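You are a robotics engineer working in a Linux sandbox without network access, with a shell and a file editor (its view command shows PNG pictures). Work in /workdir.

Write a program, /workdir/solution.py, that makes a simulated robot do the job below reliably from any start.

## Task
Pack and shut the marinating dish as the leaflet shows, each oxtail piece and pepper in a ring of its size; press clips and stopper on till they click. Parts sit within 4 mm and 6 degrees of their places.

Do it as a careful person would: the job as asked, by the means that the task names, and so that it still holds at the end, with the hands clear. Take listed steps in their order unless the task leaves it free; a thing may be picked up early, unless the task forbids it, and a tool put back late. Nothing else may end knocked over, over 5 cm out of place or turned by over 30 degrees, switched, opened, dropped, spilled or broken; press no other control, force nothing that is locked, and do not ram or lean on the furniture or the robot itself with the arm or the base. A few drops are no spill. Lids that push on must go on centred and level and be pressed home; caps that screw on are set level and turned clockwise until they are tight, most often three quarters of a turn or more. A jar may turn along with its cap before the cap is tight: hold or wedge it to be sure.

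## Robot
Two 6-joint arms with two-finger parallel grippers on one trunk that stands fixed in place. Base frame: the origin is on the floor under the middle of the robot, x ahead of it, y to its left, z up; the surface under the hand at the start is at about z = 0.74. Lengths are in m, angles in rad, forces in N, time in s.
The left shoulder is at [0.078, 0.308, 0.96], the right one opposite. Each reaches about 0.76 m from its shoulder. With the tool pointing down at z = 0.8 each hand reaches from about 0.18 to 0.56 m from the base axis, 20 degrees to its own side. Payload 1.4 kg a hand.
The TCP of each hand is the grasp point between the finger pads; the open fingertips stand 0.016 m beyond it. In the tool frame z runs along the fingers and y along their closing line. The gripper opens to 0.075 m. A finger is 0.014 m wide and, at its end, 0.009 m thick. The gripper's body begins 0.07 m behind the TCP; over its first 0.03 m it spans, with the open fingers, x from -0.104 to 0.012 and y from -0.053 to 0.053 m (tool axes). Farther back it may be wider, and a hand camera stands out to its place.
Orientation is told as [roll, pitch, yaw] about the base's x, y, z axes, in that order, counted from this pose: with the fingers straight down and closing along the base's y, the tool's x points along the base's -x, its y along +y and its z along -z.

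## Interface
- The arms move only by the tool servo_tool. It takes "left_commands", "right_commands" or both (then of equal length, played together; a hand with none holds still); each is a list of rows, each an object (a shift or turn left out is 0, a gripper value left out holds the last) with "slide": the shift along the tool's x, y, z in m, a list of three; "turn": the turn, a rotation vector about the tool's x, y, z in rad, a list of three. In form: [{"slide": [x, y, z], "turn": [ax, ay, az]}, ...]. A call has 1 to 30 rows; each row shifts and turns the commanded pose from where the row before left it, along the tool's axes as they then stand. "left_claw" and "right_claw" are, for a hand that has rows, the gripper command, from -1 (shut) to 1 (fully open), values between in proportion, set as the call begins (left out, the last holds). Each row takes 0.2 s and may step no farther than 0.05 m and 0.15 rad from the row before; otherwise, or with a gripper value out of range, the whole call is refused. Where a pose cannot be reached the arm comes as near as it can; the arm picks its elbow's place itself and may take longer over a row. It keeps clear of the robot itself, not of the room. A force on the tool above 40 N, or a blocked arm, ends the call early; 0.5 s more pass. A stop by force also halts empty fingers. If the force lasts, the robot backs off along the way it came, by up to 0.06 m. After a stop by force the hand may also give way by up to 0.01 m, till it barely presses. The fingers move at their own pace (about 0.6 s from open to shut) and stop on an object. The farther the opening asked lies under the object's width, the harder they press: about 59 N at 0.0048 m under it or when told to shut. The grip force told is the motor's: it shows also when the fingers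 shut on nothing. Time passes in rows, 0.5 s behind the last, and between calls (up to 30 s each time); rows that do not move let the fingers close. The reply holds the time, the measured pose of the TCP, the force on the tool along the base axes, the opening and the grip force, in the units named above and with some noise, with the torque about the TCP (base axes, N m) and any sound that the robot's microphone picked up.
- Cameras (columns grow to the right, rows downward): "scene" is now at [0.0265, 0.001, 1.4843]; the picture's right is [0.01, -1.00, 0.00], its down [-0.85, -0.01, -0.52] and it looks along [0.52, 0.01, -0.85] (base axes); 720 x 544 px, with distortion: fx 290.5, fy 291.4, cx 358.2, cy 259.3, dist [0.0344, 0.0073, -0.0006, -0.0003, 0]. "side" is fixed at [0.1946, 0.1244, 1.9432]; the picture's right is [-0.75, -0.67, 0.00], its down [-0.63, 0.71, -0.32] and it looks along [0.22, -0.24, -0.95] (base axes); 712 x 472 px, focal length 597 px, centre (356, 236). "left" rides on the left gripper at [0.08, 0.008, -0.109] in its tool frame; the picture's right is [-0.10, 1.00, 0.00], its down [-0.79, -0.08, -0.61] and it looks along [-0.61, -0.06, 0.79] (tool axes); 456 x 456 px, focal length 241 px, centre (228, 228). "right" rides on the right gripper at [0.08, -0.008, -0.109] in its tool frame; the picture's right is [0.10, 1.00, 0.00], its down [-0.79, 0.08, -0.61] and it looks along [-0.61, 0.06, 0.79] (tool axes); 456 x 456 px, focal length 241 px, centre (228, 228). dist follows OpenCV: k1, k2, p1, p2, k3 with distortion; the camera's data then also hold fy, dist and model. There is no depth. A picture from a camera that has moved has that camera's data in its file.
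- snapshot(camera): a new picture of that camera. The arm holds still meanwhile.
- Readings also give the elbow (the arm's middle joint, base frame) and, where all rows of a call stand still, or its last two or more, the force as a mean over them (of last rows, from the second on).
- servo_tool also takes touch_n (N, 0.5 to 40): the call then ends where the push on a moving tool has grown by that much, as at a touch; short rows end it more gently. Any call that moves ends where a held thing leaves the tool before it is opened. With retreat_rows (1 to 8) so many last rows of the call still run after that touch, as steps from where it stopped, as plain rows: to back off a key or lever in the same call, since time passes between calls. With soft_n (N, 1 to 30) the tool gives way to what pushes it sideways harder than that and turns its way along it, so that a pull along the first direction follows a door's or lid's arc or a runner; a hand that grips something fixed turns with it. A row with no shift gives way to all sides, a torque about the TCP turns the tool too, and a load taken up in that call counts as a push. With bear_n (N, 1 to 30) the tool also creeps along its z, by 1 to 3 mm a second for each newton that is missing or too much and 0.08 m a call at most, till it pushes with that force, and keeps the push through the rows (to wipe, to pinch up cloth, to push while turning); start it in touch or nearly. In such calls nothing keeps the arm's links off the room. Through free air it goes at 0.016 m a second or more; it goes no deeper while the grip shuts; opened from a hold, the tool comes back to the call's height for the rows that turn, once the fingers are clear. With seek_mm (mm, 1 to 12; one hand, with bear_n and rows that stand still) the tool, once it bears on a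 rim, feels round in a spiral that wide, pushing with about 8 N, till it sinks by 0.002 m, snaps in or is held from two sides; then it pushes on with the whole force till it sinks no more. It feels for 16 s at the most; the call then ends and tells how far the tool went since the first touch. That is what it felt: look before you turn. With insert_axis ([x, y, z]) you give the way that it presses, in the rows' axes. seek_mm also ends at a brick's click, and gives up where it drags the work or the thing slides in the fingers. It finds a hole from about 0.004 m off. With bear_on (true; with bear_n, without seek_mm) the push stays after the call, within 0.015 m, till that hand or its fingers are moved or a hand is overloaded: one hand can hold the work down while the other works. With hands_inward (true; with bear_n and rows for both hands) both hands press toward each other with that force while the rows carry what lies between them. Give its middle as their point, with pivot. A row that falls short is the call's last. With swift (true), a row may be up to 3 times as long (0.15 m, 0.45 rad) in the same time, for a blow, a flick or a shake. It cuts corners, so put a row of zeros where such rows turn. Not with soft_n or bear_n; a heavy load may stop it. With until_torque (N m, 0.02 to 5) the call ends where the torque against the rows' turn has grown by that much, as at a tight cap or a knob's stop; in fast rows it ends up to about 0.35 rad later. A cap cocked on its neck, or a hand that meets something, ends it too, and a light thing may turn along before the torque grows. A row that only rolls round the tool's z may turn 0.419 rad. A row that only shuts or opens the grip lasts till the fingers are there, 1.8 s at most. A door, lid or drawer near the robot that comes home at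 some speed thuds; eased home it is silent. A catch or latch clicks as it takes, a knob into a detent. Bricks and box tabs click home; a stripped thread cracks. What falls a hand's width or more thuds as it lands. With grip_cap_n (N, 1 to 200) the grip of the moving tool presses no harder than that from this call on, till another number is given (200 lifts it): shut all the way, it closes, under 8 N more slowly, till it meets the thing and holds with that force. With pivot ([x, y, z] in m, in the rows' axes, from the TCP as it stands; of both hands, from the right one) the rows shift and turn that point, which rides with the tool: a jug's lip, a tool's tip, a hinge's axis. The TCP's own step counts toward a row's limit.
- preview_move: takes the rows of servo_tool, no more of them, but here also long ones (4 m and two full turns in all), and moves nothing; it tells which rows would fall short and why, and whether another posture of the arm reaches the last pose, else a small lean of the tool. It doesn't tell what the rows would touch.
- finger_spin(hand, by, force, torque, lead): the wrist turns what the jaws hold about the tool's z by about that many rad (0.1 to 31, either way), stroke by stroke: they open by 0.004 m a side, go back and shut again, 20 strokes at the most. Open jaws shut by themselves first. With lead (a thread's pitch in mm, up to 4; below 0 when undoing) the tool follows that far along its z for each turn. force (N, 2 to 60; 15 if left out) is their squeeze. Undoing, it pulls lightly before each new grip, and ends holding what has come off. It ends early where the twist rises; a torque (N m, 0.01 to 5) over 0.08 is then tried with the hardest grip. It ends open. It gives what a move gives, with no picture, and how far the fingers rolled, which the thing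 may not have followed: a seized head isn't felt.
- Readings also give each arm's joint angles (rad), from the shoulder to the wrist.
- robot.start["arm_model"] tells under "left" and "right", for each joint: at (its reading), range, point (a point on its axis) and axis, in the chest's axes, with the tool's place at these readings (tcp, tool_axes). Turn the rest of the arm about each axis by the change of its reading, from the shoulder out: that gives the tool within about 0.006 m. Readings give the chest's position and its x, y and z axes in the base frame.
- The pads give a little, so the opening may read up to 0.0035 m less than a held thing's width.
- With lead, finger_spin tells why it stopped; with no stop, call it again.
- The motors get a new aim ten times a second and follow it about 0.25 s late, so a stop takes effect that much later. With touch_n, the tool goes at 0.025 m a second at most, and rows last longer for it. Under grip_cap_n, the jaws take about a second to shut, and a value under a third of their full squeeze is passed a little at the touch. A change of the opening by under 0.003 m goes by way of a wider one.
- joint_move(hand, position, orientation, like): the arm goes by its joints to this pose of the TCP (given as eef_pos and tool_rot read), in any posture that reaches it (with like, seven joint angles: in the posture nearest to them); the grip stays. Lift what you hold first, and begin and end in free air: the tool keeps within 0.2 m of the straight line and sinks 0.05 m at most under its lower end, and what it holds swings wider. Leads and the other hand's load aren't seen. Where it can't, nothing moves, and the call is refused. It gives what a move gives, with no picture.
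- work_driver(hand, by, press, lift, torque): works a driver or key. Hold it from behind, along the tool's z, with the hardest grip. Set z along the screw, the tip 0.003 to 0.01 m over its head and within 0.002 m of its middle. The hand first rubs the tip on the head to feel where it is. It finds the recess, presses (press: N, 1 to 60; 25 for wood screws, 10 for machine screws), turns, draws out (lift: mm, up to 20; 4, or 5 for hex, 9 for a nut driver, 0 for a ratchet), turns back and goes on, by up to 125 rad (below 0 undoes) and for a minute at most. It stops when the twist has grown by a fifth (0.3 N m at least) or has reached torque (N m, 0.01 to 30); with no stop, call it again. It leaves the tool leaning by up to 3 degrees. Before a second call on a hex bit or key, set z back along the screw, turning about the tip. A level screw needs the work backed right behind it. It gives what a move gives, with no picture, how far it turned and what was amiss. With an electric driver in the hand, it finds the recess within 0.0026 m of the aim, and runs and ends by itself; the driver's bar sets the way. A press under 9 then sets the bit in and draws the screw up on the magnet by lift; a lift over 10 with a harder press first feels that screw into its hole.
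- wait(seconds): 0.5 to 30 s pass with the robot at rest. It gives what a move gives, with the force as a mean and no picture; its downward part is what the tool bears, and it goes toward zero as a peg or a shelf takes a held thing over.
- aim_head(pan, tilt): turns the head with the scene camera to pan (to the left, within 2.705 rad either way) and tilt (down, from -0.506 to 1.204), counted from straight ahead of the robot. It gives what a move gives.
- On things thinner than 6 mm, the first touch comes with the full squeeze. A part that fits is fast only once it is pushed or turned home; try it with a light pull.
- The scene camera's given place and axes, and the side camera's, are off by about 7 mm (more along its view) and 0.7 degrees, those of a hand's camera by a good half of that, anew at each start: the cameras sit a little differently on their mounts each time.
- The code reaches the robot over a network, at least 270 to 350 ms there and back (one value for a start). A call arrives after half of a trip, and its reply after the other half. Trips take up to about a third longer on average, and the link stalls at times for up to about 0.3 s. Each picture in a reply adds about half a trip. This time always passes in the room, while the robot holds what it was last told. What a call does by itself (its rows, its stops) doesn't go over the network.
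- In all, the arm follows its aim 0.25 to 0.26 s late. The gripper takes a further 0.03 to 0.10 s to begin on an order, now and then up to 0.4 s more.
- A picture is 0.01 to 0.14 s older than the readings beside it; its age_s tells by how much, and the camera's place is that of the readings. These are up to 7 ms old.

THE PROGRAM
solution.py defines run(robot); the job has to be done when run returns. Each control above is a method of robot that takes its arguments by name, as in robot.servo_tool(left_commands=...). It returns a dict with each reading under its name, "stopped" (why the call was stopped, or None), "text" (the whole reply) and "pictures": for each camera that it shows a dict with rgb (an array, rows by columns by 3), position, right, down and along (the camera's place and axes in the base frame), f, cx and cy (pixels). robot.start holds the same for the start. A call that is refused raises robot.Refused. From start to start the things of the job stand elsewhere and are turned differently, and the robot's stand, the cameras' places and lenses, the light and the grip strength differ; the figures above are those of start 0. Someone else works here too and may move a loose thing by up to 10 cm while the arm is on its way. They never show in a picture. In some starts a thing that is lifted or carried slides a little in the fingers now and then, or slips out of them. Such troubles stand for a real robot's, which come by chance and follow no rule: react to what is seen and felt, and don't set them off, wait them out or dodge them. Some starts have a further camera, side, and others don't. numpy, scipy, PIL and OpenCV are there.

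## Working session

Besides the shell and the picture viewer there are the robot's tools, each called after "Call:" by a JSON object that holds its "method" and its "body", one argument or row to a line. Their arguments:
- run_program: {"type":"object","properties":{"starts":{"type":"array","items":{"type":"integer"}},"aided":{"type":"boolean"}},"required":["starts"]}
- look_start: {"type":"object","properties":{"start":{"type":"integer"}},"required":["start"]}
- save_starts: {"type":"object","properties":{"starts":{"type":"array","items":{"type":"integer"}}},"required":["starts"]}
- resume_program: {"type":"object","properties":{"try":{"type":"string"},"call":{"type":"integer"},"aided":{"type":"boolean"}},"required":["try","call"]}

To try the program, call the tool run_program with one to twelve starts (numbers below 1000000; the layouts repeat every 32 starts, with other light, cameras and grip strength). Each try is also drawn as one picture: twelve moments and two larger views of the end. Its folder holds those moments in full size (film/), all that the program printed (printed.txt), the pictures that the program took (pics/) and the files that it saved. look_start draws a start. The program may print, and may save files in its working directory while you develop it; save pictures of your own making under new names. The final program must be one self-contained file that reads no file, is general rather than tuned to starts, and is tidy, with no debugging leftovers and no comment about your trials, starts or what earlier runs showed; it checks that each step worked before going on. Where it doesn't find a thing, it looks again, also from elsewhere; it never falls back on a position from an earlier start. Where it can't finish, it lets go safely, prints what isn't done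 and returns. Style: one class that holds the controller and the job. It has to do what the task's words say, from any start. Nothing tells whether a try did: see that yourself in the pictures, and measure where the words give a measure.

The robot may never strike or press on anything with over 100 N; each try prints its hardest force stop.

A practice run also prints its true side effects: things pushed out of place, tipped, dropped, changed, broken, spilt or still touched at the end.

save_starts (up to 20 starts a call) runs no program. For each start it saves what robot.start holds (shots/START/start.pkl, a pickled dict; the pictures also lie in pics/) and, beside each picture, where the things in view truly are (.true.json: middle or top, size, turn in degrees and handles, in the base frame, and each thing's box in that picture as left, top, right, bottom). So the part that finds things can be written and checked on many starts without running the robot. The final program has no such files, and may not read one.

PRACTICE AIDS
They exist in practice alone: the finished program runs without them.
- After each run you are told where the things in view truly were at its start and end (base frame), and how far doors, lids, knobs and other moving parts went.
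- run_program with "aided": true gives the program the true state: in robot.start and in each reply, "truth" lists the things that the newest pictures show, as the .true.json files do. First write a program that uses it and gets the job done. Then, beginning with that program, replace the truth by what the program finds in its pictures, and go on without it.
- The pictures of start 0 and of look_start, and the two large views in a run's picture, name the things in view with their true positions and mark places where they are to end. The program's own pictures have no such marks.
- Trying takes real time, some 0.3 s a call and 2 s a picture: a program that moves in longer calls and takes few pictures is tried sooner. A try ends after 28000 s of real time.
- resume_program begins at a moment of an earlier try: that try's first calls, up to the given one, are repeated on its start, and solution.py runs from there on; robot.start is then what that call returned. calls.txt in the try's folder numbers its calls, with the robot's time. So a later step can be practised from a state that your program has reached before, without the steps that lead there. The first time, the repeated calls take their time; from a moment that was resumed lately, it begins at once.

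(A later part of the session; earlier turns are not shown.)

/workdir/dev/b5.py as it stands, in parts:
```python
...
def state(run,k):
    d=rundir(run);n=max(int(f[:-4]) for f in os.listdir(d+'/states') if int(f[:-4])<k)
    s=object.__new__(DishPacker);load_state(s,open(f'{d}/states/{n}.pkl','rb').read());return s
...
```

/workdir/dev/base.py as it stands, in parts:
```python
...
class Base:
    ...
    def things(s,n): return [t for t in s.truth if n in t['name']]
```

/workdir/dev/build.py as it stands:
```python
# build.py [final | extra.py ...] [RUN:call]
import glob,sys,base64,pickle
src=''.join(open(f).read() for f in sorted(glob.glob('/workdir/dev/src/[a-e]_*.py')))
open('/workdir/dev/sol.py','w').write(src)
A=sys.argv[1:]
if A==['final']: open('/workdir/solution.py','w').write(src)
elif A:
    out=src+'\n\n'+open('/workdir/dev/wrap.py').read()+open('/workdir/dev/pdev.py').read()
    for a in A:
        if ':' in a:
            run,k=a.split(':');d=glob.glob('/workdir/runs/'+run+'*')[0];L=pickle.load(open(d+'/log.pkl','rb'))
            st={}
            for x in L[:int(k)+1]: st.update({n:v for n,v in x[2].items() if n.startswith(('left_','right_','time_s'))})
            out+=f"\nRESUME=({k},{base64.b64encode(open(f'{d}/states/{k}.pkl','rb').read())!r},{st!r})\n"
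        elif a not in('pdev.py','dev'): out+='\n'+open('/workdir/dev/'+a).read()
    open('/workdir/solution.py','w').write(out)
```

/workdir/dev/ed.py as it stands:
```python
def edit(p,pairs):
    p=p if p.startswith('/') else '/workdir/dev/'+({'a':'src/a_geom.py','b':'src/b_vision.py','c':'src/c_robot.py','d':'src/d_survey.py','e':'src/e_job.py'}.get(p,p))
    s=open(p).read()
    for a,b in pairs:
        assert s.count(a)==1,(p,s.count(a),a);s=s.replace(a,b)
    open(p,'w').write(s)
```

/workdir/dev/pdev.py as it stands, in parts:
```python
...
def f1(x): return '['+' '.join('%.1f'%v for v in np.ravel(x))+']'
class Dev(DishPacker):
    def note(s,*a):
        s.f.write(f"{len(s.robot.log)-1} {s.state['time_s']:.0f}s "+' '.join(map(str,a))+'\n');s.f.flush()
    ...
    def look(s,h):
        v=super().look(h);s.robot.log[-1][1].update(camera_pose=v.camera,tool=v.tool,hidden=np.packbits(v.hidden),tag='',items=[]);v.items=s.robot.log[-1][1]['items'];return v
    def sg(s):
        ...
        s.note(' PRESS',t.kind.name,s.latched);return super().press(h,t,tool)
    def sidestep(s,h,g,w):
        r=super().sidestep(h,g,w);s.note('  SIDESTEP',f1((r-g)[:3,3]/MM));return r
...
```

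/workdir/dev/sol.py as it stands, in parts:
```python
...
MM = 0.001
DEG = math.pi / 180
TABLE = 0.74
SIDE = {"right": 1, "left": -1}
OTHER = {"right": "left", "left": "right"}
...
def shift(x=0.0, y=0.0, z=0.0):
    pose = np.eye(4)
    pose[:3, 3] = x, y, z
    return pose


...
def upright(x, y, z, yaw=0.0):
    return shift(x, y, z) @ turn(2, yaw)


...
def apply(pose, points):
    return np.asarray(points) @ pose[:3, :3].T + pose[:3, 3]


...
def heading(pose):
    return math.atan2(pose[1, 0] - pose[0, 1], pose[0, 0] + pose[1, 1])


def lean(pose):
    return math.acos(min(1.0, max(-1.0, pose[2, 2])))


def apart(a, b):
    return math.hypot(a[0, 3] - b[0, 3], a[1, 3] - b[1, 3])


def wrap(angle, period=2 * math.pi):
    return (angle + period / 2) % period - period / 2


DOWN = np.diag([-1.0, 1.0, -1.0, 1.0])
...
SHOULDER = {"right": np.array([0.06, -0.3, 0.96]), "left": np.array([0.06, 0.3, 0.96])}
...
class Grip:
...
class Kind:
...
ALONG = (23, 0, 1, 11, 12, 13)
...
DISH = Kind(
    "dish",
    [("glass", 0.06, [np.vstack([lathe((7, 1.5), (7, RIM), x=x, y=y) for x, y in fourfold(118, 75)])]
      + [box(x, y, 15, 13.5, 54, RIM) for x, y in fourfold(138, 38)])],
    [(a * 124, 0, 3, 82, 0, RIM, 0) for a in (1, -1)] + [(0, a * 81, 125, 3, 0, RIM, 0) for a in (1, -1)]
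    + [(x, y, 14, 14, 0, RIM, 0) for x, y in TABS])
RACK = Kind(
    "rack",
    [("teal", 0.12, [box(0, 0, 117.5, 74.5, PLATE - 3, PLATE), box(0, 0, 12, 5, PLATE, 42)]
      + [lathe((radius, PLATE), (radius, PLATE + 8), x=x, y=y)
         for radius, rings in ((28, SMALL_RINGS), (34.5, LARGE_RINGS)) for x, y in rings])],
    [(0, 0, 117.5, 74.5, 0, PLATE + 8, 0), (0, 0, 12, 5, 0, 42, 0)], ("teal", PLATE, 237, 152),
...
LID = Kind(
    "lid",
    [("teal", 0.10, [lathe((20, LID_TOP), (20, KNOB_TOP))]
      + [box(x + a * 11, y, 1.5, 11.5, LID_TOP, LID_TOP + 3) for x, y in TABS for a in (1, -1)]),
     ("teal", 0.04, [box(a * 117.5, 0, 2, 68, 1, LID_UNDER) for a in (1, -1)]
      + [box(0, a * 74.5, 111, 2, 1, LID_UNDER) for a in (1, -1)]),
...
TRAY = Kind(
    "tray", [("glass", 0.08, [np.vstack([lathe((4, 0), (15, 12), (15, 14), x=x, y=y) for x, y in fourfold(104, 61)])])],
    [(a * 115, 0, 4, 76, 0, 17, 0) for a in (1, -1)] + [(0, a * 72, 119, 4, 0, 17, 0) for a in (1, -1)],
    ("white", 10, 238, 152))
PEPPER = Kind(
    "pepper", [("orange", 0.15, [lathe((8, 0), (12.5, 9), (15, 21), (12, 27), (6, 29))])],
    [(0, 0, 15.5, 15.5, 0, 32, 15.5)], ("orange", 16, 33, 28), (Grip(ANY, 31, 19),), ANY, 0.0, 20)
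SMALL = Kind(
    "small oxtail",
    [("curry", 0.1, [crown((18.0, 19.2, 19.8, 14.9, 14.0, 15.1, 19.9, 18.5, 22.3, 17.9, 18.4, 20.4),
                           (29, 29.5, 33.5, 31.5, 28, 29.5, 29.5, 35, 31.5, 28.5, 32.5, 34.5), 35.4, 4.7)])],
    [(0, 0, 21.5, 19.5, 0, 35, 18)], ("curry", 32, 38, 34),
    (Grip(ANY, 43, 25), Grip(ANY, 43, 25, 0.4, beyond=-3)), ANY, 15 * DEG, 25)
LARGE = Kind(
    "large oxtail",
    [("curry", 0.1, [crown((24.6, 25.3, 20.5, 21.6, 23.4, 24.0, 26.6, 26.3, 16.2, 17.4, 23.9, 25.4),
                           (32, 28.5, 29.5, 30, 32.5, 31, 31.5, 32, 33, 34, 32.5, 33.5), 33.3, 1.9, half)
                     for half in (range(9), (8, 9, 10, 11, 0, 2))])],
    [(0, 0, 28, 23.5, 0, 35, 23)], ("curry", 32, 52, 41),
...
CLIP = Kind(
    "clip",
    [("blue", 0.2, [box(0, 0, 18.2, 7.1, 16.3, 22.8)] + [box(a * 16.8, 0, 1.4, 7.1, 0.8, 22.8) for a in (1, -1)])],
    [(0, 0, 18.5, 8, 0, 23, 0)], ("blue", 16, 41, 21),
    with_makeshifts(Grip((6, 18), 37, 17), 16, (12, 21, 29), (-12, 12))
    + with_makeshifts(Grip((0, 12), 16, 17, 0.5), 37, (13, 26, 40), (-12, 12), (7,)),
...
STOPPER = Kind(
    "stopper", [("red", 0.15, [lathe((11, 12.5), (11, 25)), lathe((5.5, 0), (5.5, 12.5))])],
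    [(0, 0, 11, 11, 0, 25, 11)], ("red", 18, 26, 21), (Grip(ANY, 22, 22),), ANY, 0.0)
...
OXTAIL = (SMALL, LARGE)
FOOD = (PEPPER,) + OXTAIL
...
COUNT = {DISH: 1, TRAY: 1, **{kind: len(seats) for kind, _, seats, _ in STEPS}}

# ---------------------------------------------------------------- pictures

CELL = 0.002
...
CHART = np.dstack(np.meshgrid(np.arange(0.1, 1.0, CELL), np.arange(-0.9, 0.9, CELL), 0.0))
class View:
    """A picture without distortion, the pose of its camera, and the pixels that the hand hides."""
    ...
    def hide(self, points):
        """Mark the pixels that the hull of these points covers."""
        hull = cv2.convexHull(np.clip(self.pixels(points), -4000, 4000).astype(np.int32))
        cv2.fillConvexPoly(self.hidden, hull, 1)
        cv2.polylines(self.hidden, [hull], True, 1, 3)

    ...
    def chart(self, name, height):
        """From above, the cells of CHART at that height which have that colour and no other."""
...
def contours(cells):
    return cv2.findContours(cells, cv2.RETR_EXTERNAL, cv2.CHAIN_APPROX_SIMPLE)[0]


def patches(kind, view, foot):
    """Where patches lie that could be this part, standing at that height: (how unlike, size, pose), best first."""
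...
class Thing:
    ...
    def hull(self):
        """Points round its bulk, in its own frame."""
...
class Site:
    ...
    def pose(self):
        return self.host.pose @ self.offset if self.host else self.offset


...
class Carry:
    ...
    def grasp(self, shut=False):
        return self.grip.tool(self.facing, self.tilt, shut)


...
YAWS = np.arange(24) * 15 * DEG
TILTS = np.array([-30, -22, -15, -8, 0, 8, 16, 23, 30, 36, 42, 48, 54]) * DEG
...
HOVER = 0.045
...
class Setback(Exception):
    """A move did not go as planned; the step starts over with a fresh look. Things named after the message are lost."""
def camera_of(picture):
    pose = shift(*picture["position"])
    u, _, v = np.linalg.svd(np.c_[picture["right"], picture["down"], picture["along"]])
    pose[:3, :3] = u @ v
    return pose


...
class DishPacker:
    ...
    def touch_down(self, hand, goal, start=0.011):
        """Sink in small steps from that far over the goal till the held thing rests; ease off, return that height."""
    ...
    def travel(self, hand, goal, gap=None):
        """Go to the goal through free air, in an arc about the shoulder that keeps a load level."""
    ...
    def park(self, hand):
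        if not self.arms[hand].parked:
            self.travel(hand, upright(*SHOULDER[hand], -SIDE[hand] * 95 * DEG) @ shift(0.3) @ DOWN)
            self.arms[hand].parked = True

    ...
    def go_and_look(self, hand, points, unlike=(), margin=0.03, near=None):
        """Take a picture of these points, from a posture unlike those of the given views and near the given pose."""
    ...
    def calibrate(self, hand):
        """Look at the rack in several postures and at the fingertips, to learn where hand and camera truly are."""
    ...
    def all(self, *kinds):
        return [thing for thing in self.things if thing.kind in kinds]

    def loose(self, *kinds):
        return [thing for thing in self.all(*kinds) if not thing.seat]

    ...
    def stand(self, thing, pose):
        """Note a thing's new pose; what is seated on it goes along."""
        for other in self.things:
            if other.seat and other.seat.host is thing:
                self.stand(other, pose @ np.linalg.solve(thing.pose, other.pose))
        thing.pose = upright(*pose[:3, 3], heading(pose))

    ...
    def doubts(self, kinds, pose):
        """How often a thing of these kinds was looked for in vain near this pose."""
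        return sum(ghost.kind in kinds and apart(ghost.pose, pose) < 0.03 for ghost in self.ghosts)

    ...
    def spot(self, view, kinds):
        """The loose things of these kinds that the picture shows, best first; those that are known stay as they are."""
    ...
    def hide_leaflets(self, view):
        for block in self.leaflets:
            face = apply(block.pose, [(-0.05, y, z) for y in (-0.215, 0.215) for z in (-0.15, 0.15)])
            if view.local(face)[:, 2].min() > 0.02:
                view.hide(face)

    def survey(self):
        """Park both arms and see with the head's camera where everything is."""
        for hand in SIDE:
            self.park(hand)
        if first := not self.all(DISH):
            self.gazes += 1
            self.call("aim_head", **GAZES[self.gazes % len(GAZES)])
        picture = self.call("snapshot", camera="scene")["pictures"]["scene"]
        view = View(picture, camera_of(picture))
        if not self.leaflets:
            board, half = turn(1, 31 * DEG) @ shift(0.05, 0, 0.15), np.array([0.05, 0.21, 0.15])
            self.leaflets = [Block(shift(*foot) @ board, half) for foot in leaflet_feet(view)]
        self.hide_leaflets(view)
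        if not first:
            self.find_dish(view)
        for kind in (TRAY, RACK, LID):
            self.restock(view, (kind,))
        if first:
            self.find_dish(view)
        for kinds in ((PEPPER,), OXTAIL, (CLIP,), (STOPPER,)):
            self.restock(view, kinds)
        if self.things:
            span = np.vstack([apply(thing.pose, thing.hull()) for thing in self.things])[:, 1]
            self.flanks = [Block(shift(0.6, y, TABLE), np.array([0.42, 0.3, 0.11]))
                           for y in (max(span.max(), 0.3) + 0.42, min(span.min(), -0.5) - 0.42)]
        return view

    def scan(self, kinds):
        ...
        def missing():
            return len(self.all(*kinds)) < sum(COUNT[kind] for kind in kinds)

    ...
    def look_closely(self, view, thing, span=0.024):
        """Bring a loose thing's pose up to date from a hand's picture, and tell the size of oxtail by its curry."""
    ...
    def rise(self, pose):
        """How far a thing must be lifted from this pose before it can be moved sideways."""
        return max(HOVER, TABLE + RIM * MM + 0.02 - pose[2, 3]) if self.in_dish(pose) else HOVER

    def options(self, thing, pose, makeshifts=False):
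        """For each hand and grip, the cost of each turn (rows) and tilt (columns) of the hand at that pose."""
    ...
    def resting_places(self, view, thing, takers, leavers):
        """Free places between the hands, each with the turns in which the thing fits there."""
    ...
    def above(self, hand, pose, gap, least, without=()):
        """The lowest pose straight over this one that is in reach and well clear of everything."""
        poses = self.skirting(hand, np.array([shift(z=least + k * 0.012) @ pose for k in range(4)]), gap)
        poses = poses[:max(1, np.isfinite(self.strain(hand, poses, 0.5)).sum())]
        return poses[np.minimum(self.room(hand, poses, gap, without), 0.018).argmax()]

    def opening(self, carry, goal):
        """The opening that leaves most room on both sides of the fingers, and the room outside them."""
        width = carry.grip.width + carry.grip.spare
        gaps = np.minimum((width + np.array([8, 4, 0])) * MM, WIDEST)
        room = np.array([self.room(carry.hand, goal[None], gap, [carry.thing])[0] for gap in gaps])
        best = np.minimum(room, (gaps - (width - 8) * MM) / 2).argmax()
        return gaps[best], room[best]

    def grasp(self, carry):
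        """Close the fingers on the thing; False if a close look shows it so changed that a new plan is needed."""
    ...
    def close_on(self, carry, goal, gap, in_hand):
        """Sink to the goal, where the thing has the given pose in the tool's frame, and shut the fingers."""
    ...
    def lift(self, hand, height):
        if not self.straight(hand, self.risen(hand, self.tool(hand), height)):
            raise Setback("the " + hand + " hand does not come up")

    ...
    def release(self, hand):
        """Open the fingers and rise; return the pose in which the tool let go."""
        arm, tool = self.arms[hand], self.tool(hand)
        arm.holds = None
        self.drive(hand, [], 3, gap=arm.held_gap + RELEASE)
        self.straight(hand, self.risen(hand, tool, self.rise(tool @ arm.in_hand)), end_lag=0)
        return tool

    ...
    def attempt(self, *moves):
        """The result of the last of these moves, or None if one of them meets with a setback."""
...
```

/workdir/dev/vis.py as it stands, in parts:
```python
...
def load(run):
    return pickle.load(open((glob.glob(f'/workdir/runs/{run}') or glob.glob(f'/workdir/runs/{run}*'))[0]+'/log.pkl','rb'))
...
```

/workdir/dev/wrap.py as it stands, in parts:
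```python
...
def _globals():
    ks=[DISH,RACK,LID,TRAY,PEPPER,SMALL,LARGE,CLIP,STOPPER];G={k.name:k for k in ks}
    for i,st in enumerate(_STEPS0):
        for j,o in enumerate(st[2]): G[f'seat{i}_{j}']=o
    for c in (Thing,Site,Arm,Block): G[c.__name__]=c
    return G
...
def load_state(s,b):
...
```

View /workdir/dev/img/m.png

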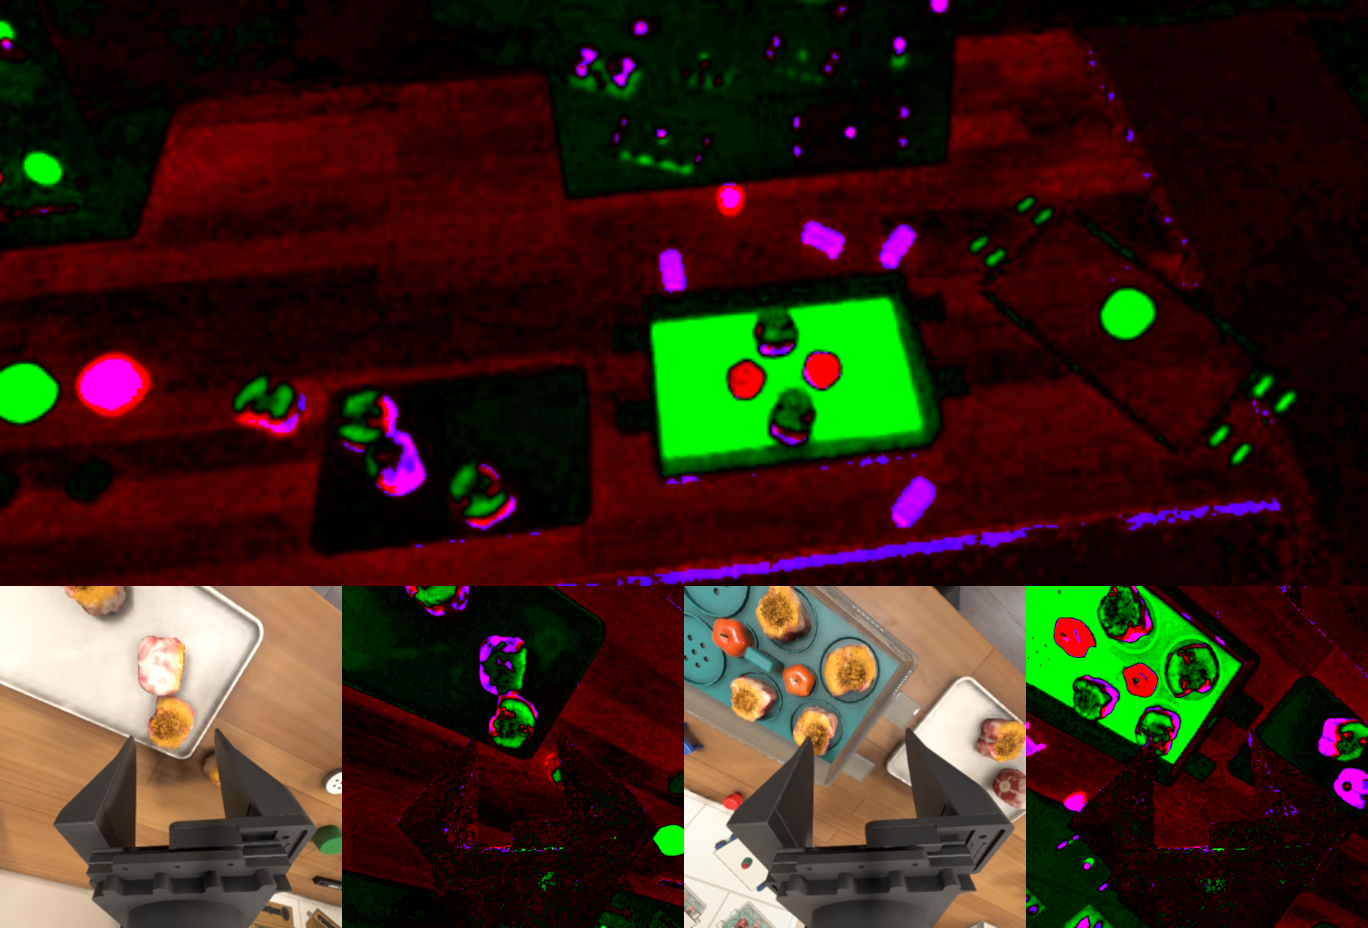

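```bash
cd /workdir/dev; cat ed.py; cat > /tmp/e.py <<'E'
from ed import edit
edit('b',[
('''FLAT = (DISH, RACK, LID, TRAY)
''','''FALLEN = Kind(      # on its side, with its x toward the curried face, or upside down
    "fallen oxtail", [], [(0, 0, 26, 26, 0, 48, 26)], ("meat", 26, 48, 36), (Grip(ALONG, 50, 22, spare=14),))
FLAT = (DISH, RACK, LID, TRAY)
'''),
('''                 "grey": (grey,),
''','''                 "meat": (r - 2 * g + b - 0.09, r - b - 0.12, 0.16 + b - g, g - 0.5),
                 "coat": (2 * g - r - b - 0.08, g - b - 0.2, r - g), "grey": (grey,),
'''),
('''def table_edge(view, dish):''','''def lying(view, guess):
    """The pose of a fallen piece in a picture from above; None if there is none, or if its curry is up."""
    meat, coat = (view.chart(colour, guess[2, 3] + 0.032) for colour in ("meat", "coat"))
    near = np.linalg.norm(CHART[..., :2] - guess[:2, 3], axis=-1) < 0.05
    whole = cv2.morphologyEx((meat | coat) & near, cv2.MORPH_CLOSE, np.ones((5, 5)))
    hulls = [cv2.convexHull(contour) for contour in contours(whole)]
    whole = cv2.fillConvexPoly(0 * whole, max(hulls, key=cv2.contourArea), 1) > 0 if hulls else whole > 0
    if whole.sum() * CELL ** 2 < 0.025 ** 2 or coat[whole].sum() > 2 * meat[whole].sum():
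        return None
    middle, yaws = CHART[whole].mean(0), np.arange(72) * 5 * DEG
    along = (CHART[whole & (coat > 0)] - middle)[:, :2] @ np.array([np.cos(yaws), np.sin(yaws)])
    yaw = yaws[(along.mean(0) - 2 * along.std(0)).argmax()] if len(along) > 5 else 0.0
    return upright(*middle[:2], guess[2, 3], yaw)


def table_edge(view, dish):'''),
])
edit('d',[
('''    def scan(self, kinds):''','''    def without_food(self, view, things):
        """The picture without the leaflets and without those of these things that are red in part."""
        view = copy.copy(view)
        view.hidden = view.hidden.copy()
        self.hide_leaflets(view)
        for thing in things:
            if thing.kind in FOOD + (STOPPER,):
                view.hide(apply(thing.pose, thing.hull()))
        return view

    def scan(self, kinds):'''),
])
edit('e',[
('''    def urgent(self, thing):''','''    def tumbling(self, view, piece):
        """The carry that tips a fallen piece upright, or else to where that can be done, and the tool's last pose."""
        taking = {key: cost for key, cost in self.options(piece, piece.pose).items() if self.arms[key[0]].calibrated}
        hands, best = [(hand, cost.min()) for (hand, _), cost in taking.items()], (Carry(np.inf), None)
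        for site, fits, crowded in self.resting_places(view, piece, hands, hands) if hands else []:
            leaving = self.options(piece, site.pose())
            for (hand, grip), facing in itertools.product((key for key in taking if key in leaving), ALONG):
                rolled = (TILTS - TILTS[:, None]) * np.sign(math.cos(YAWS[facing]))
                cost = np.where(rolled > 55 * DEG, ((90 * DEG - rolled) / (12 * DEG)) ** 2, np.where(rolled, np.inf, 30))
                cost += taking[hand, grip][facing, :, None] + leaving[hand, grip].min(0)
                least, (i, j) = cost.min() + crowded + 3 * bool(facing % 12), divmod(cost.argmin(), len(TILTS))
                if least < best[0].cost:
                    last = site.pose() @ grip.tool(YAWS[leaving[hand, grip][:, j].argmin()], TILTS[j])
                    best = Carry(least, piece, site, hand, grip, YAWS[facing], TILTS[i]), last
        return best

    def urgent(self, thing):'''),
('''    # ------------------------------------------------------------ checking
''','''    def tumble(self, view, piece):
        """Take a fallen piece by its flanks, roll the hand and set it down on its other face."""
        carry, last = self.tumbling(view, piece)
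        if last is None:
            raise Setback("no hand can stand the fallen oxtail up")
        hand, tool = carry.hand, piece.pose @ carry.grasp()
        gap, _ = self.opening(carry, tool)
        self.park(OTHER[hand])
        self.travel(hand, self.above(hand, tool, gap, self.rise(piece.pose), [piece]), gap)
        self.close_on(carry, tool, gap, np.linalg.inv(carry.grasp()))
        self.lift(hand, self.rise(piece.pose))
        self.travel(hand, shift(z=HOVER) @ last)
        self.touch_down(hand, last, 0.022)
        self.release(hand)

    def stand_up(self):
        """If a piece of oxtail is missing or in doubt, look for a fallen one and turn it; False if there is none."""
        def sure():
            return [thing for thing in self.things if thing.seat or not self.doubts((thing.kind,), thing.pose)]

        def complete():
            return sum(thing.kind in OXTAIL for thing in sure()) == COUNT[SMALL] + COUNT[LARGE]

        view = None if complete() else self.survey()
        for piece in [] if complete() else self.spot(self.without_food(view, sure()), (FALLEN,))[:1]:
            hand = self.nearest_hand(piece.pose)
            close_up = self.go_and_look(hand, apply(piece.pose, piece.hull()))
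            if (pose := lying(self.without_food(close_up, sure()), piece.pose)) is not None:
                piece.pose = pose
                self.things = [thing for thing in self.things if thing in sure() or apart(thing.pose, pose) > 0.04]
                self.tumble(view, piece)
                return True
            self.ghosts.append(piece)
        return False

    # ------------------------------------------------------------ checking
'''),
('''        hand = min(SIDE, key=lambda hand: (not self.arms[hand].calibrated, apart(host.pose, shift(*SHOULDER[hand]))))
''','''        hand = self.nearest_hand(host.pose)
'''),
('''    def host_in_view(self''','''    def nearest_hand(self, pose):
        return min(SIDE, key=lambda hand: (not self.arms[hand].calibrated, apart(pose, shift(*SHOULDER[hand]))))

    def host_in_view(self'''),
('''        self.scan(OXTAIL if kind in OXTAIL else (kind,))
''','''        if kind in OXTAIL and self.stand_up():
            return True
        self.scan(OXTAIL if kind in OXTAIL else (kind,))
'''),
('min(2.55 + 0.15 * thing.tries, 3.5)','min(2.3 + 0.15 * thing.tries, 3.3)'),
])
E
PYTHONPATH=.:$PYTHONPATH python /tmp/e.py
python - <<'E'
import re
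p='/workdir/dev/wrap.py';s=open(p).read()
s=s.replace("ks=[DISH,RACK,LID,TRAY,PEPPER,SMALL,LARGE,CLIP,STOPPER]","ks=[DISH,RACK,LID,TRAY,PEPPER,SMALL,LARGE,CLIP,STOPPER,*([FALLEN] if 'FALLEN' in globals() else [])]");open(p,'w').write(s)
p='/workdir/dev/pdev.py';s=open(p).read()
s=s.replace("    def sidestep(s,h,g,w):","""    def ox(s): return ' '.join(f"{t['name'][:2]}{f1(np.array(t['centre'])/MM)}y{t['yaw']:.0f}t{t['tilt']}" for t in s.robot.truth or [] if 'oxtail' in t['name'] and t['tilt']>5)
    def tumbling(s,v,p):
        t=_tm.process_time();c,l=super().tumbling(v,p)
        s.note('TUMBLE',f1(p.pose[:3,3]/MM),'yaw %.0f'%(heading(p.pose)/DEG),s.ox(),*([c.hand,f'cost {c.cost:.1f} face {c.facing/DEG:.0f} tilt {c.tilt/DEG:.0f} last lean {lean(l@DOWN)/DEG:.0f}',f1(l[:3,3]/MM)] if l is not None else ['NONE']),'cpu %.1f'%(_tm.process_time()-t));return c,l
    def sidestep(s,h,g,w):""");open(p,'w').write(s)
E
cat > p23.py <<'E'
def probe(s):
    s.survey();s.calibrate('left')
    rng=np.random.default_rng(int(abs(s.state['left_eef_pos'][0])*1e6))
    def body(kind):
        view=s.survey();c=s.loose(kind);t=c[rng.integers(len(c))]
        s.look_closely(s.go_and_look('left',apply(t.pose,t.hull())),t)
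        s.things.remove(t);p=Thing(FALLEN,upright(*t.pose[:3,3],rng.uniform(0,6.28)))
        s.note('TOPPLE',t.kind.name)
        places=DishPacker.resting_places
        def some(*a):
            P=places(s,*a);P=[q for q in P if (q[0].pose()[2,3]<TABLE+.002)==wood] or P;return [P[i] for i in rng.permutation(len(P))[:4]]
        wood=rng.random()<.7;s.resting_places=some
        try: s.tumble(view,p)
        finally: del s.resting_places
        return True
    for kind in (LARGE,SMALL):
        s.attempt(s.let_go,lambda: body(kind))
        for k in range(3):
            r=s.attempt(s.let_go,s.survey,lambda: s.note('STATE',len(s.all(*OXTAIL)),s.ox()),s.stand_up);s.note('stand_up',r)
            if r is False: break
        s.survey();s.note('RESULT',len(s.all(*OXTAIL)),s.ox())
Dev.probe=probe
E
python build.py p23.py; awk 'length>120' sol.py; cat > /tmp/t.py <<'E'
exec(open('sol.py').read());exec(open('wrap.py').read())
import pickle,time
d='/workdir/runs/050_start133';L=pickle.load(open(d+'/log.pkl','rb'))
class S(DishPacker):
    def __init__(s): pass
def V(k):
    n,kw,r=L[k];cam,p=list(r['pictures'].items())[0];im=cv2.imdecode(p['rgb'],1)
    return View(dict(p,rgb=im),kw.get('camera_pose') if cam!='scene' else camera_of(p))
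s=S();load_state(s,open(d+'/states/222.pkl','rb').read());v=V(222)
w=s.without_food(v,s.things);print([(round(u,2),round(z,3),p[:2,3]) for u,z,p in patches(FALLEN,w,TABLE)][:6])
P=s.spot(w,(FALLEN,));print([p.pose[:3,3] for p in P])
p=P[0];q=lying(s.without_food(V(263),s.things),p.pose);print(q[:3,3],heading(q)/DEG);p.pose=q
s.state={};t=time.time();c,l=s.tumbling(v,p);print(c.cost,c.hand,c.facing/DEG,c.tilt/DEG,l,time.time()-t)
E
PYTHONPATH=.:$PYTHONPATH python /tmp/t.py
```

```text
def edit(p,pairs):
    p=p if p.startswith('/') else '/workdir/dev/'+({'a':'src/a_geom.py','b':'src/b_vision.py','c':'src/c_robot.py','d':'src/d_survey.py','e':'src/e_job.py'}.get(p,p))
    s=open(p).read()
    for a,b in pairs:
        assert s.count(a)==1,(p,s.count(a),a);s=s.replace(a,b)
    open(p,'w').write(s)
                cost = np.where(rolled > 55 * DEG, ((90 * DEG - rolled) / (12 * DEG)) ** 2, np.where(rolled, np.inf, 30))
[(np.float64(0.04), 0.042, array([0.313, 0.24 ])), (np.float64(0.2), 0.045, array([0.433, 0.52 ])), (np.float64(0.3), 0.038, array([ 0.233, -0.192])), (np.float64(0.44), 0.032, array([ 0.595, -0.875])), (np.float64(0.56), 0.028, array([0.188, 0.509])), (np.float64(0.8), 0.046, array([0.141, 0.555]))]
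[array([0.312, 0.238, 0.744]), array([ 0.233, -0.192,  0.74 ]), array([0.433, 0.52 , 0.74 ]), array([0.188, 0.509, 0.74 ])]
[0.319 0.246 0.744] 110.0
inf None 0.0 0.0 None 0.5389003753662109
```

```bash
cd /workdir/dev; cat > /tmp/e.py <<'E'
from ed import edit
import re
edit('b',[
('''("meat", 26, 48, 36), (Grip(ALONG, 50, 22, spare=14),))''','''("meat", 26, 48, 36), (Grip(ALONG + (6, 18), 46, 22, 0, 18),))'''),
('''    meat, coat = (view.chart(colour, guess[2, 3] + 0.032) for colour in ("meat", "coat"))''',
 '''    meat, coat, curry = (view.chart(colour, guess[2, 3] + 0.032) for colour in ("meat", "coat", "curry"))'''),
('''coat[whole].sum() > 2 * meat[whole].sum()''','''curry[whole].mean() > 0.5'''),
])
s=open('src/d_survey.py').read()
a=s.index('    def without_food');b=s.index('    def scan(self')
s=s[:a]+'''    def trusted(self):
        """The things that stand on their feet, and that no hand has looked for in vain."""
        return [thing for thing in self.things
                if thing.seat or thing.kind is not FALLEN and not self.doubts((thing.kind,), thing.pose)]

    def remainder(self, view):
        """The picture without the small things that are accounted for."""
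        view = copy.copy(view)
        view.hidden = view.hidden.copy()
        for thing in self.trusted():
            if thing.kind not in FLAT:
                view.hide(apply(thing.pose, thing.hull()))
        return view

'''+s[b:]
open('src/d_survey.py','w').write(s)
edit('d',[
('''        if self.things:
            span''','''        if first:       # what looks like raw meat before a hand has touched anything is not a fallen piece
            self.ghosts += self.spot(self.remainder(view), (FALLEN,))
        if self.things:
            span'''),
('''            return len(self.all(*kinds)) < sum(COUNT[kind] for kind in kinds)''','''            return len(self.all(*kinds, FALLEN)) < sum(COUNT[kind] for kind in kinds)'''),
])
s=open('src/e_job.py').read()
a=s.index('    def tumbling');b=s.index('    def urgent')
s=s[:a]+'''    def tumbling(self, view, piece):
        """The carry that rolls a fallen piece over, or else takes it to where there is room, and its last pose."""
        taking = {key: cost for key, cost in self.options(piece, piece.pose).items() if self.arms[key[0]].calibrated}
        hands, best = [(hand, cost.min()) for (hand, _), cost in taking.items()], (Carry(np.inf), None)
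        for site, _, crowded in self.resting_places(view, piece, hands, hands) if hands else []:
            leaving = self.options(piece, site.pose())
            for hand, grip, facing in ((*key, k) for key in taking if key in leaving for k in key[1].turns):
                rolled = (TILTS - TILTS[:, None]) * round(math.cos(YAWS[facing]))
                cost = np.where(np.eye(len(TILTS)), 30, np.inf)
                cost = np.where(rolled > 55 * DEG, ((90 * DEG - rolled) / (12 * DEG)) ** 2, cost)
                cost += taking[hand, grip][facing, :, None] + leaving[hand, grip].min(0)
                least, (i, j) = cost.min() + 3 * crowded + 3 * bool(facing % 6), divmod(cost.argmin(), len(TILTS))
                if least < best[0].cost:
                    last = site.pose() @ grip.tool(YAWS[leaving[hand, grip][:, j].argmin()], TILTS[j])
                    best = Carry(least, piece, site, hand, grip, YAWS[facing], TILTS[i]), last
        return best

'''+s[b:]
a=s.index('    def tumble(');b=s.index('    # ------------------------------------------------------------ checking')
s=s[:a]+'''    def tumble(self, view, piece):
        """Take a fallen piece by its flanks, roll the hand and set it down; False if no hand gets at it."""
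        carry, last = self.tumbling(view, piece)
        if last is None:
            return False
        hand, tool = carry.hand, piece.pose @ carry.grasp()
        gap, _ = self.opening(carry, tool)
        self.park(OTHER[hand])
        self.travel(hand, self.above(hand, tool, gap, self.rise(piece.pose), [piece]), gap)
        self.close_on(carry, tool, gap, np.linalg.inv(carry.grasp()))
        self.lift(hand, self.rise(piece.pose))
        self.travel(hand, shift(z=HOVER) @ last)
        self.touch_down(hand, last, 0.022)
        self.stand(piece, carry.site.pose())
        self.release(hand)
        return True

    def stand_up(self):
        """While a piece of oxtail is missing or in doubt, look for a fallen one and turn it; False if none is."""
        def complete():
            return sum(thing.kind in OXTAIL for thing in self.trusted()) == COUNT[SMALL] + COUNT[LARGE]

        view = self.survey() if self.all(FALLEN) or not complete() else None
        self.things = [thing for thing in self.things if thing.kind is not FALLEN]
        for piece in [] if complete() else self.spot(self.remainder(view), (FALLEN,)):
            if not self.doubts((FALLEN,), piece.pose):
                close_up = self.go_and_look(self.nearest_hand(piece.pose), apply(piece.pose, piece.hull()))
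                if (pose := lying(self.remainder(close_up), piece.pose)) is not None:
                    piece.pose, trusted = pose, self.trusted()
                    self.things = [t for t in self.things if t in trusted or apart(t.pose, pose) > 0.04] + [piece]
                    return self.tumble(view, piece)
                self.ghosts.append(piece)
        return False

'''+s[b:]
open('src/e_job.py','w').write(s)
E
PYTHONPATH=.:$PYTHONPATH python /tmp/e.py
sed -i 's/s.note(.TOPPLE.,t.kind.name)/s.things.append(p);s.note("TOPPLE",t.kind.name)/; s/finally: del s.resting_places/finally: del s.resting_places;s.survey()/' p23.py
python build.py p23.py; awk 'length>120' sol.py; sed -i 's/s.without_food(v,s.things)/s.remainder(v)/; s/s.without_food(V(263),s.things)/s.remainder(V(263))/' /tmp/t.py; PYTHONPATH=.:$PYTHONPATH python /tmp/t.py
```

```text
[(np.float64(0.04), 0.042, array([0.313, 0.24 ])), (np.float64(0.2), 0.045, array([0.433, 0.52 ])), (np.float64(0.4), 0.043, array([0.953, 0.827])), (np.float64(0.44), 0.032, array([ 0.595, -0.875])), (np.float64(0.49), 0.032, array([0.701, 0.719])), (np.float64(0.49), 0.03, array([ 0.845, -0.372]))]
[array([0.312, 0.238, 0.744]), array([0.795, 0.07 , 0.74 ]), array([0.433, 0.52 , 0.74 ]), array([ 0.845, -0.372,  0.74 ]), array([0.188, 0.509, 0.74 ])]
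[0.319 0.246 0.744] 110.0
34.64961781200891 left 270.0 16.0 [[-0.929  0.259  0.266  0.321]
 [ 0.249  0.966 -0.071  0.429]
 [-0.276  0.    -0.961  0.772]
 [ 0.     0.     0.     1.   ]] 0.5500376224517822
```

Call:
{"method": "run_program", "body": {
  "starts": [161,162,163,164,165,166],
  "aided": true
}}

```text
start 161: the program ran to its end; ended at 238 s after 82 calls; force stops 0; side effects: ma small1 broken; picture: runs/052_start161/film.png
truly, at the start (base frame, m): marinating dish middle [0.408, -0.2, 0.77], turned -90.0 degrees; marinating rack middle [0.549, 0.1, 0.761], turned -90.0 degrees; large curried oxtail piece middle [0.392, 0.174, 0.761], turned -70.0 degrees; large curried oxtail piece middle [0.392, 0.099, 0.761], turned -3.0 degrees; large curried oxtail piece middle [0.322, 0.068, 0.761], turned 4.0 degrees; large curried oxtail piece middle [0.478, 0.292, 0.757], turned -95.0 degrees; small curried oxtail piece middle [0.398, 0.302, 0.757], turned 13.0 degrees; small curried oxtail piece middle [0.392, 0.023, 0.761], turned -3.0 degrees; scotch bonnet pepper middle [0.286, -0.147, 0.756], turned 50.0 degrees; scotch bonnet pepper middle [0.553, -0.158, 0.756], turned -100.0 degrees; marinating lid middle [0.409, -0.561, 0.757], turned 92.0 degrees; lid clip middle [0.561, -0.081, 0.751], turned -46.0 degrees; lid clip middle [0.529, -0.238, 0.751], turned -69.0 degrees; lid clip middle [0.611, -0.195, 0.751], turned -107.0 degrees; lid clip middle [0.536, -0.323, 0.751], turned 11.0 degrees; vent stopper middle [0.604, -0.345, 0.752], turned 51.0 degrees
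truly, at the end (base frame, m): marinating dish middle [0.408, -0.2, 0.77], turned -90.0 degrees; marinating rack middle [0.549, 0.1, 0.761], turned -90.0 degrees; large curried oxtail piece middle [0.392, 0.174, 0.761], turned -70.0 degrees; large curried oxtail piece middle [0.392, 0.099, 0.761], turned -3.0 degrees; large curried oxtail piece middle [0.322, 0.068, 0.761], turned 4.0 degrees; large curried oxtail piece middle [0.478, 0.292, 0.757], turned -95.0 degrees; small curried oxtail piece middle [0.403, 0.296, 0.757], turned 18.0 degrees; small curried oxtail piece middle [0.351, 0.329, 0.756], turned -19.0 degrees; scotch bonnet pepper middle [0.286, -0.147, 0.756], turned 50.0 degrees; scotch bonnet pepper middle [0.553, -0.158, 0.756], turned -100.0 degrees; marinating lid middle [0.409, -0.561, 0.757], turned 92.0 degrees; lid clip middle [0.561, -0.081, 0.751], turned -46.0 degrees; lid clip middle [0.529, -0.238, 0.751], turned -69.0 degrees; lid clip middle [0.611, -0.195, 0.751], turned -107.0 degrees; lid clip middle [0.536, -0.323, 0.751], turned 11.0 degrees; vent stopper middle [0.604, -0.345, 0.752], turned 51.0 degrees
Setback: the fingers have not got the fallen oxtail
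Setback: the fingers have not got the fallen oxtail

start 162: the program ran to its end; ended at 178 s after 64 calls; force stops 0; side effects: ma small0 on the floor; ma large2 broken; ma small0 broken; picture: runs/052_start162/film.png
truly, at the start (base frame, m): marinating dish middle [0.355, -0.15, 0.77], turned -90.0 degrees; marinating rack middle [0.5, 0.141, 0.761], turned -90.0 degrees; large curried oxtail piece middle [0.478, 0.339, 0.757], turned -71.0 degrees; large curried oxtail piece middle [0.344, 0.139, 0.761], turned -7.0 degrees; large curried oxtail piece middle [0.271, 0.069, 0.761], turned 60.0 degrees; large curried oxtail piece middle [0.392, 0.359, 0.757], turned 179.0 degrees; small curried oxtail piece middle [0.272, 0.146, 0.761], turned -74.0 degrees; small curried oxtail piece middle [0.339, 0.064, 0.761], turned -7.0 degrees; scotch bonnet pepper middle [0.561, -0.179, 0.756], turned 148.0 degrees; scotch bonnet pepper middle [0.564, -0.06, 0.756], turned 12.0 degrees; marinating lid middle [0.39, -0.519, 0.757], turned -17.0 degrees; lid clip middle [0.516, -0.363, 0.751], turned 4.0 degrees; lid clip middle [0.238, -0.129, 0.751], turned -100.0 degrees; lid clip middle [0.443, -0.349, 0.751], turned 141.0 degrees; lid clip middle [0.485, -0.057, 0.751], turned 123.0 degrees; vent stopper middle [0.534, -0.113, 0.752], turned 74.0 degrees
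truly, at the end (base frame, m): marinating dish middle [0.355, -0.15, 0.77], turned -90.0 degrees; marinating rack middle [0.5, 0.141, 0.761], turned -90.0 degrees; large curried oxtail piece middle [0.478, 0.339, 0.757], turned -71.0 degrees; large curried oxtail piece middle [0.344, 0.139, 0.761], turned -7.0 degrees; large curried oxtail piece middle [0.398, 0.297, 0.757], turned 68.0 degrees; large curried oxtail piece middle [0.392, 0.359, 0.757], turned 179.0 degrees; small curried oxtail piece middle [0.038, 0.361, 0.021], turned -10.0 degrees; small curried oxtail piece middle [0.339, 0.064, 0.761], turned -7.0 degrees; scotch bonnet pepper middle [0.561, -0.179, 0.756], turned 148.0 degrees; scotch bonnet pepper middle [0.564, -0.06, 0.756], turned 12.0 degrees; marinating lid middle [0.39, -0.519, 0.757], turned -17.0 degrees; lid clip middle [0.516, -0.363, 0.751], turned 4.0 degrees; lid clip middle [0.238, -0.129, 0.751], turned -100.0 degrees; lid clip middle [0.443, -0.349, 0.751], turned 141.0 degrees; lid clip middle [0.485, -0.057, 0.751], turned 123.0 degrees; vent stopper middle [0.534, -0.113, 0.752], turned 74.0 degrees
Setback: the fingers have not got the fallen oxtail

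start 163: the program ran to its end; ended at 263 s after 92 calls; force stops 0; side effects: ma small0 on the floor; ma large1 broken; ma small0 broken; picture: runs/052_start163/film.png
truly, at the start (base frame, m): marinating dish middle [0.455, -0.1, 0.77], turned -90.0 degrees; marinating rack middle [0.683, 0.297, 0.761], turned 128.0 degrees; large curried oxtail piece middle [0.366, 0.4, 0.757], turned -164.0 degrees; large curried oxtail piece middle [0.494, 0.402, 0.757], turned -21.0 degrees; large curried oxtail piece middle [0.442, 0.191, 0.761], turned -59.0 degrees; large curried oxtail piece middle [0.441, 0.269, 0.761], turned 80.0 degrees; small curried oxtail piece middle [0.33, -0.013, 0.757], turned 75.0 degrees; small curried oxtail piece middle [0.467, 0.117, 0.761], turned -1.0 degrees; scotch bonnet pepper middle [0.593, -0.16, 0.756], turned 77.0 degrees; scotch bonnet pepper middle [0.372, -0.308, 0.756], turned -16.0 degrees; marinating lid middle [0.51, -0.482, 0.757], turned 168.0 degrees; lid clip middle [0.577, -0.085, 0.751], turned -165.0 degrees; lid clip middle [0.662, -0.319, 0.751], turned -61.0 degrees; lid clip middle [0.647, -0.18, 0.751], turned 132.0 degrees; lid clip middle [0.636, -0.236, 0.751], turned 42.0 degrees; vent stopper middle [0.584, -0.009, 0.752], turned -2.0 degrees
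truly, at the end (base frame, m): marinating dish middle [0.455, -0.1, 0.77], turned -90.0 degrees; marinating rack middle [0.683, 0.297, 0.761], turned 128.0 degrees; large curried oxtail piece middle [0.366, 0.4, 0.757], turned -164.0 degrees; large curried oxtail piece middle [0.457, 0.384, 0.757], turned 121.0 degrees; large curried oxtail piece middle [0.442, 0.191, 0.761], turned -59.0 degrees; large curried oxtail piece middle [0.441, 0.269, 0.761], turned 80.0 degrees; small curried oxtail piece middle [0.167, 0.426, 0.014], turned -48.0 degrees; small curried oxtail piece middle [0.467, 0.117, 0.761], turned -1.0 degrees; scotch bonnet pepper middle [0.593, -0.16, 0.756], turned 77.0 degrees; scotch bonnet pepper middle [0.372, -0.308, 0.756], turned -16.0 degrees; marinating lid middle [0.51, -0.482, 0.757], turned 168.0 degrees; lid clip middle [0.577, -0.085, 0.751], turned -165.0 degrees; lid clip middle [0.662, -0.319, 0.751], turned -61.0 degrees; lid clip middle [0.647, -0.18, 0.751], turned 132.0 degrees; lid clip middle [0.636, -0.236, 0.751], turned 42.0 degrees; vent stopper middle [0.584, -0.009, 0.752], turned -2.0 degrees
Setback: the fingers have not got the fallen oxtail

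start 164: the program ran to its end; ended at 164 s after 57 calls; force stops 0; side effects: ma large0 broken; picture: runs/052_start164/film.png
truly, at the start (base frame, m): marinating dish middle [0.405, -0.24, 0.77], turned -89.0 degrees; marinating rack middle [0.552, 0.066, 0.761], turned -93.0 degrees; large curried oxtail piece middle [0.404, 0.125, 0.761], turned -70.0 degrees; large curried oxtail piece middle [0.404, 0.05, 0.761], turned -3.0 degrees; large curried oxtail piece middle [0.336, -0.025, 0.761], turned 64.0 degrees; large curried oxtail piece middle [0.336, 0.125, 0.761], turned 131.0 degrees; small curried oxtail piece middle [0.414, 0.209, 0.757], turned -132.0 degrees; small curried oxtail piece middle [0.404, -0.026, 0.761], turned -3.0 degrees; scotch bonnet pepper middle [0.53, -0.106, 0.756], turned 160.0 degrees; scotch bonnet pepper middle [0.577, -0.173, 0.756], turned -15.0 degrees; marinating lid middle [0.502, -0.596, 0.757], turned -96.0 degrees; lid clip middle [0.533, -0.302, 0.751], turned -70.0 degrees; lid clip middle [0.365, -0.455, 0.751], turned 154.0 degrees; lid clip middle [0.545, -0.24, 0.751], turned -73.0 degrees; lid clip middle [0.586, -0.367, 0.751], turned 102.0 degrees; vent stopper middle [0.533, -0.379, 0.752], turned 63.0 degrees
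truly, at the end (base frame, m): marinating dish middle [0.405, -0.24, 0.77], turned -89.0 degrees; marinating rack middle [0.552, 0.066, 0.761], turned -93.0 degrees; large curried oxtail piece middle [0.47, 0.273, 0.757], turned 4.0 degrees; large curried oxtail piece middle [0.404, 0.05, 0.761], turned -3.0 degrees; large curried oxtail piece middle [0.336, -0.025, 0.761], turned 64.0 degrees; large curried oxtail piece middle [0.336, 0.125, 0.761], turned 131.0 degrees; small curried oxtail piece middle [0.414, 0.209, 0.757], turned -132.0 degrees; small curried oxtail piece middle [0.404, -0.026, 0.761], turned -3.0 degrees; scotch bonnet pepper middle [0.53, -0.106, 0.756], turned 160.0 degrees; scotch bonnet pepper middle [0.577, -0.173, 0.756], turned -15.0 degrees; marinating lid middle [0.502, -0.596, 0.757], turned -96.0 degrees; lid clip middle [0.533, -0.302, 0.751], turned -70.0 degrees; lid clip middle [0.365, -0.455, 0.751], turned 154.0 degrees; lid clip middle [0.545, -0.24, 0.751], turned -73.0 degrees; lid clip middle [0.586, -0.367, 0.751], turned 102.0 degrees; vent stopper middle [0.533, -0.379, 0.752], turned 63.0 degrees

start 165: the program ran to its end; ended at 429 s after 156 calls; force stops 0; side effects: ma large3 broken; ma small1 broken; ma small1 is still touched; picture: runs/052_start165/film.png
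truly, at the start (base frame, m): marinating dish middle [0.355, -0.1, 0.77], turned -90.0 degrees; marinating rack middle [0.503, 0.197, 0.761], turned -93.0 degrees; large curried oxtail piece middle [0.354, 0.275, 0.761], turned -70.0 degrees; large curried oxtail piece middle [0.276, 0.175, 0.761], turned -38.0 degrees; large curried oxtail piece middle [0.383, 0.366, 0.757], turned 171.0 degrees; large curried oxtail piece middle [0.286, 0.275, 0.761], turned 131.0 degrees; small curried oxtail piece middle [0.494, -0.081, 0.757], turned 49.0 degrees; small curried oxtail piece middle [0.354, 0.124, 0.761], turned -3.0 degrees; scotch bonnet pepper middle [0.505, 0.041, 0.756], turned -99.0 degrees; scotch bonnet pepper middle [0.228, -0.044, 0.756], turned -82.0 degrees; marinating lid middle [0.384, -0.44, 0.757], turned 35.0 degrees; lid clip middle [0.229, -0.192, 0.751], turned 42.0 degrees; lid clip middle [0.492, -0.239, 0.751], turned 48.0 degrees; lid clip middle [0.507, -0.163, 0.751], turned -37.0 degrees; lid clip middle [0.486, -0.006, 0.751], turned 92.0 degrees; vent stopper middle [0.567, -0.075, 0.752], turned -46.0 degrees
truly, at the end (base frame, m): marinating dish middle [0.355, -0.1, 0.77], turned -90.0 degrees; marinating rack middle [0.503, 0.197, 0.761], turned -93.0 degrees; large curried oxtail piece middle [0.354, 0.275, 0.761], turned -70.0 degrees; large curried oxtail piece middle [0.276, 0.175, 0.761], turned -38.0 degrees; large curried oxtail piece middle [0.383, 0.366, 0.757], turned 171.0 degrees; large curried oxtail piece middle [0.452, 0.414, 0.757], turned -130.0 degrees; small curried oxtail piece middle [0.494, -0.081, 0.757], turned 49.0 degrees; small curried oxtail piece middle [0.03, 0.608, 0.949], turned 61.0 degrees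; scotch bonnet pepper middle [0.505, 0.041, 0.756], turned -99.0 degrees; scotch bonnet pepper middle [0.228, -0.044, 0.756], turned -82.0 degrees; marinating lid middle [0.384, -0.44, 0.757], turned 35.0 degrees; lid clip middle [0.229, -0.192, 0.751], turned 42.0 degrees; lid clip middle [0.492, -0.239, 0.751], turned 48.0 degrees; lid clip middle [0.507, -0.163, 0.751], turned -37.0 degrees; lid clip middle [0.486, -0.006, 0.751], turned 92.0 degrees; vent stopper middle [0.567, -0.075, 0.752], turned -46.0 degrees
Setback: the fingers have not got the fallen oxtail

start 166: the program ran to its end; ended at 104 s after 35 calls; force stops 0; side effects: none; picture: runs/052_start166/film.png
truly, at the start (base frame, m): marinating dish middle [0.355, -0.25, 0.77], turned -90.0 degrees; marinating rack middle [0.497, 0.153, 0.761], turned 92.0 degrees; large curried oxtail piece middle [0.362, 0.137, 0.761], turned 27.0 degrees; large curried oxtail piece middle [0.256, 0.194, 0.757], turned 107.0 degrees; large curried oxtail piece middle [0.286, -0.025, 0.761], turned 64.0 degrees; large curried oxtail piece middle [0.475, -0.028, 0.757], turned -128.0 degrees; small curried oxtail piece middle [0.282, 0.051, 0.761], turned -70.0 degrees; small curried oxtail piece middle [0.354, -0.026, 0.761], turned -3.0 degrees; scotch bonnet pepper middle [0.561, -0.039, 0.756], turned 34.0 degrees; scotch bonnet pepper middle [0.512, -0.099, 0.756], turned 124.0 degrees; marinating lid middle [0.404, -0.621, 0.757], turned 50.0 degrees; lid clip middle [0.496, -0.199, 0.751], turned 0.0 degrees; lid clip middle [0.228, -0.164, 0.751], turned 50.0 degrees; lid clip middle [0.561, -0.406, 0.751], turned -166.0 degrees; lid clip middle [0.251, -0.273, 0.751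], turned 3.0 degrees; vent stopper middle [0.556, -0.228, 0.752], turned -165.0 degrees
truly, at the end (base frame, m): marinating dish middle [0.355, -0.25, 0.77], turned -90.0 degrees; marinating rack middle [0.497, 0.153, 0.761], turned 92.0 degrees; large curried oxtail piece middle [0.362, 0.137, 0.761], turned 27.0 degrees; large curried oxtail piece middle [0.256, 0.194, 0.757], turned 107.0 degrees; large curried oxtail piece middle [0.286, -0.025, 0.761], turned 64.0 degrees; large curried oxtail piece middle [0.475, -0.028, 0.757], turned -128.0 degrees; small curried oxtail piece middle [0.282, 0.051, 0.761], turned -70.0 degrees; small curried oxtail piece middle [0.354, -0.026, 0.761], turned -3.0 degrees; scotch bonnet pepper middle [0.561, -0.039, 0.756], turned 34.0 degrees; scotch bonnet pepper middle [0.512, -0.099, 0.756], turned 124.0 degrees; marinating lid middle [0.404, -0.621, 0.757], turned 50.0 degrees; lid clip middle [0.496, -0.199, 0.751], turned 0.0 degrees; lid clip middle [0.228, -0.164, 0.751], turned 50.0 degrees; lid clip middle [0.561, -0.406, 0.751], turned -166.0 degrees; lid clip middle [0.251, -0.273, 0.751], turned 3.0 degrees; vent stopper middle [0.556, -0.228, 0.752], turned -165.0 degrees
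```

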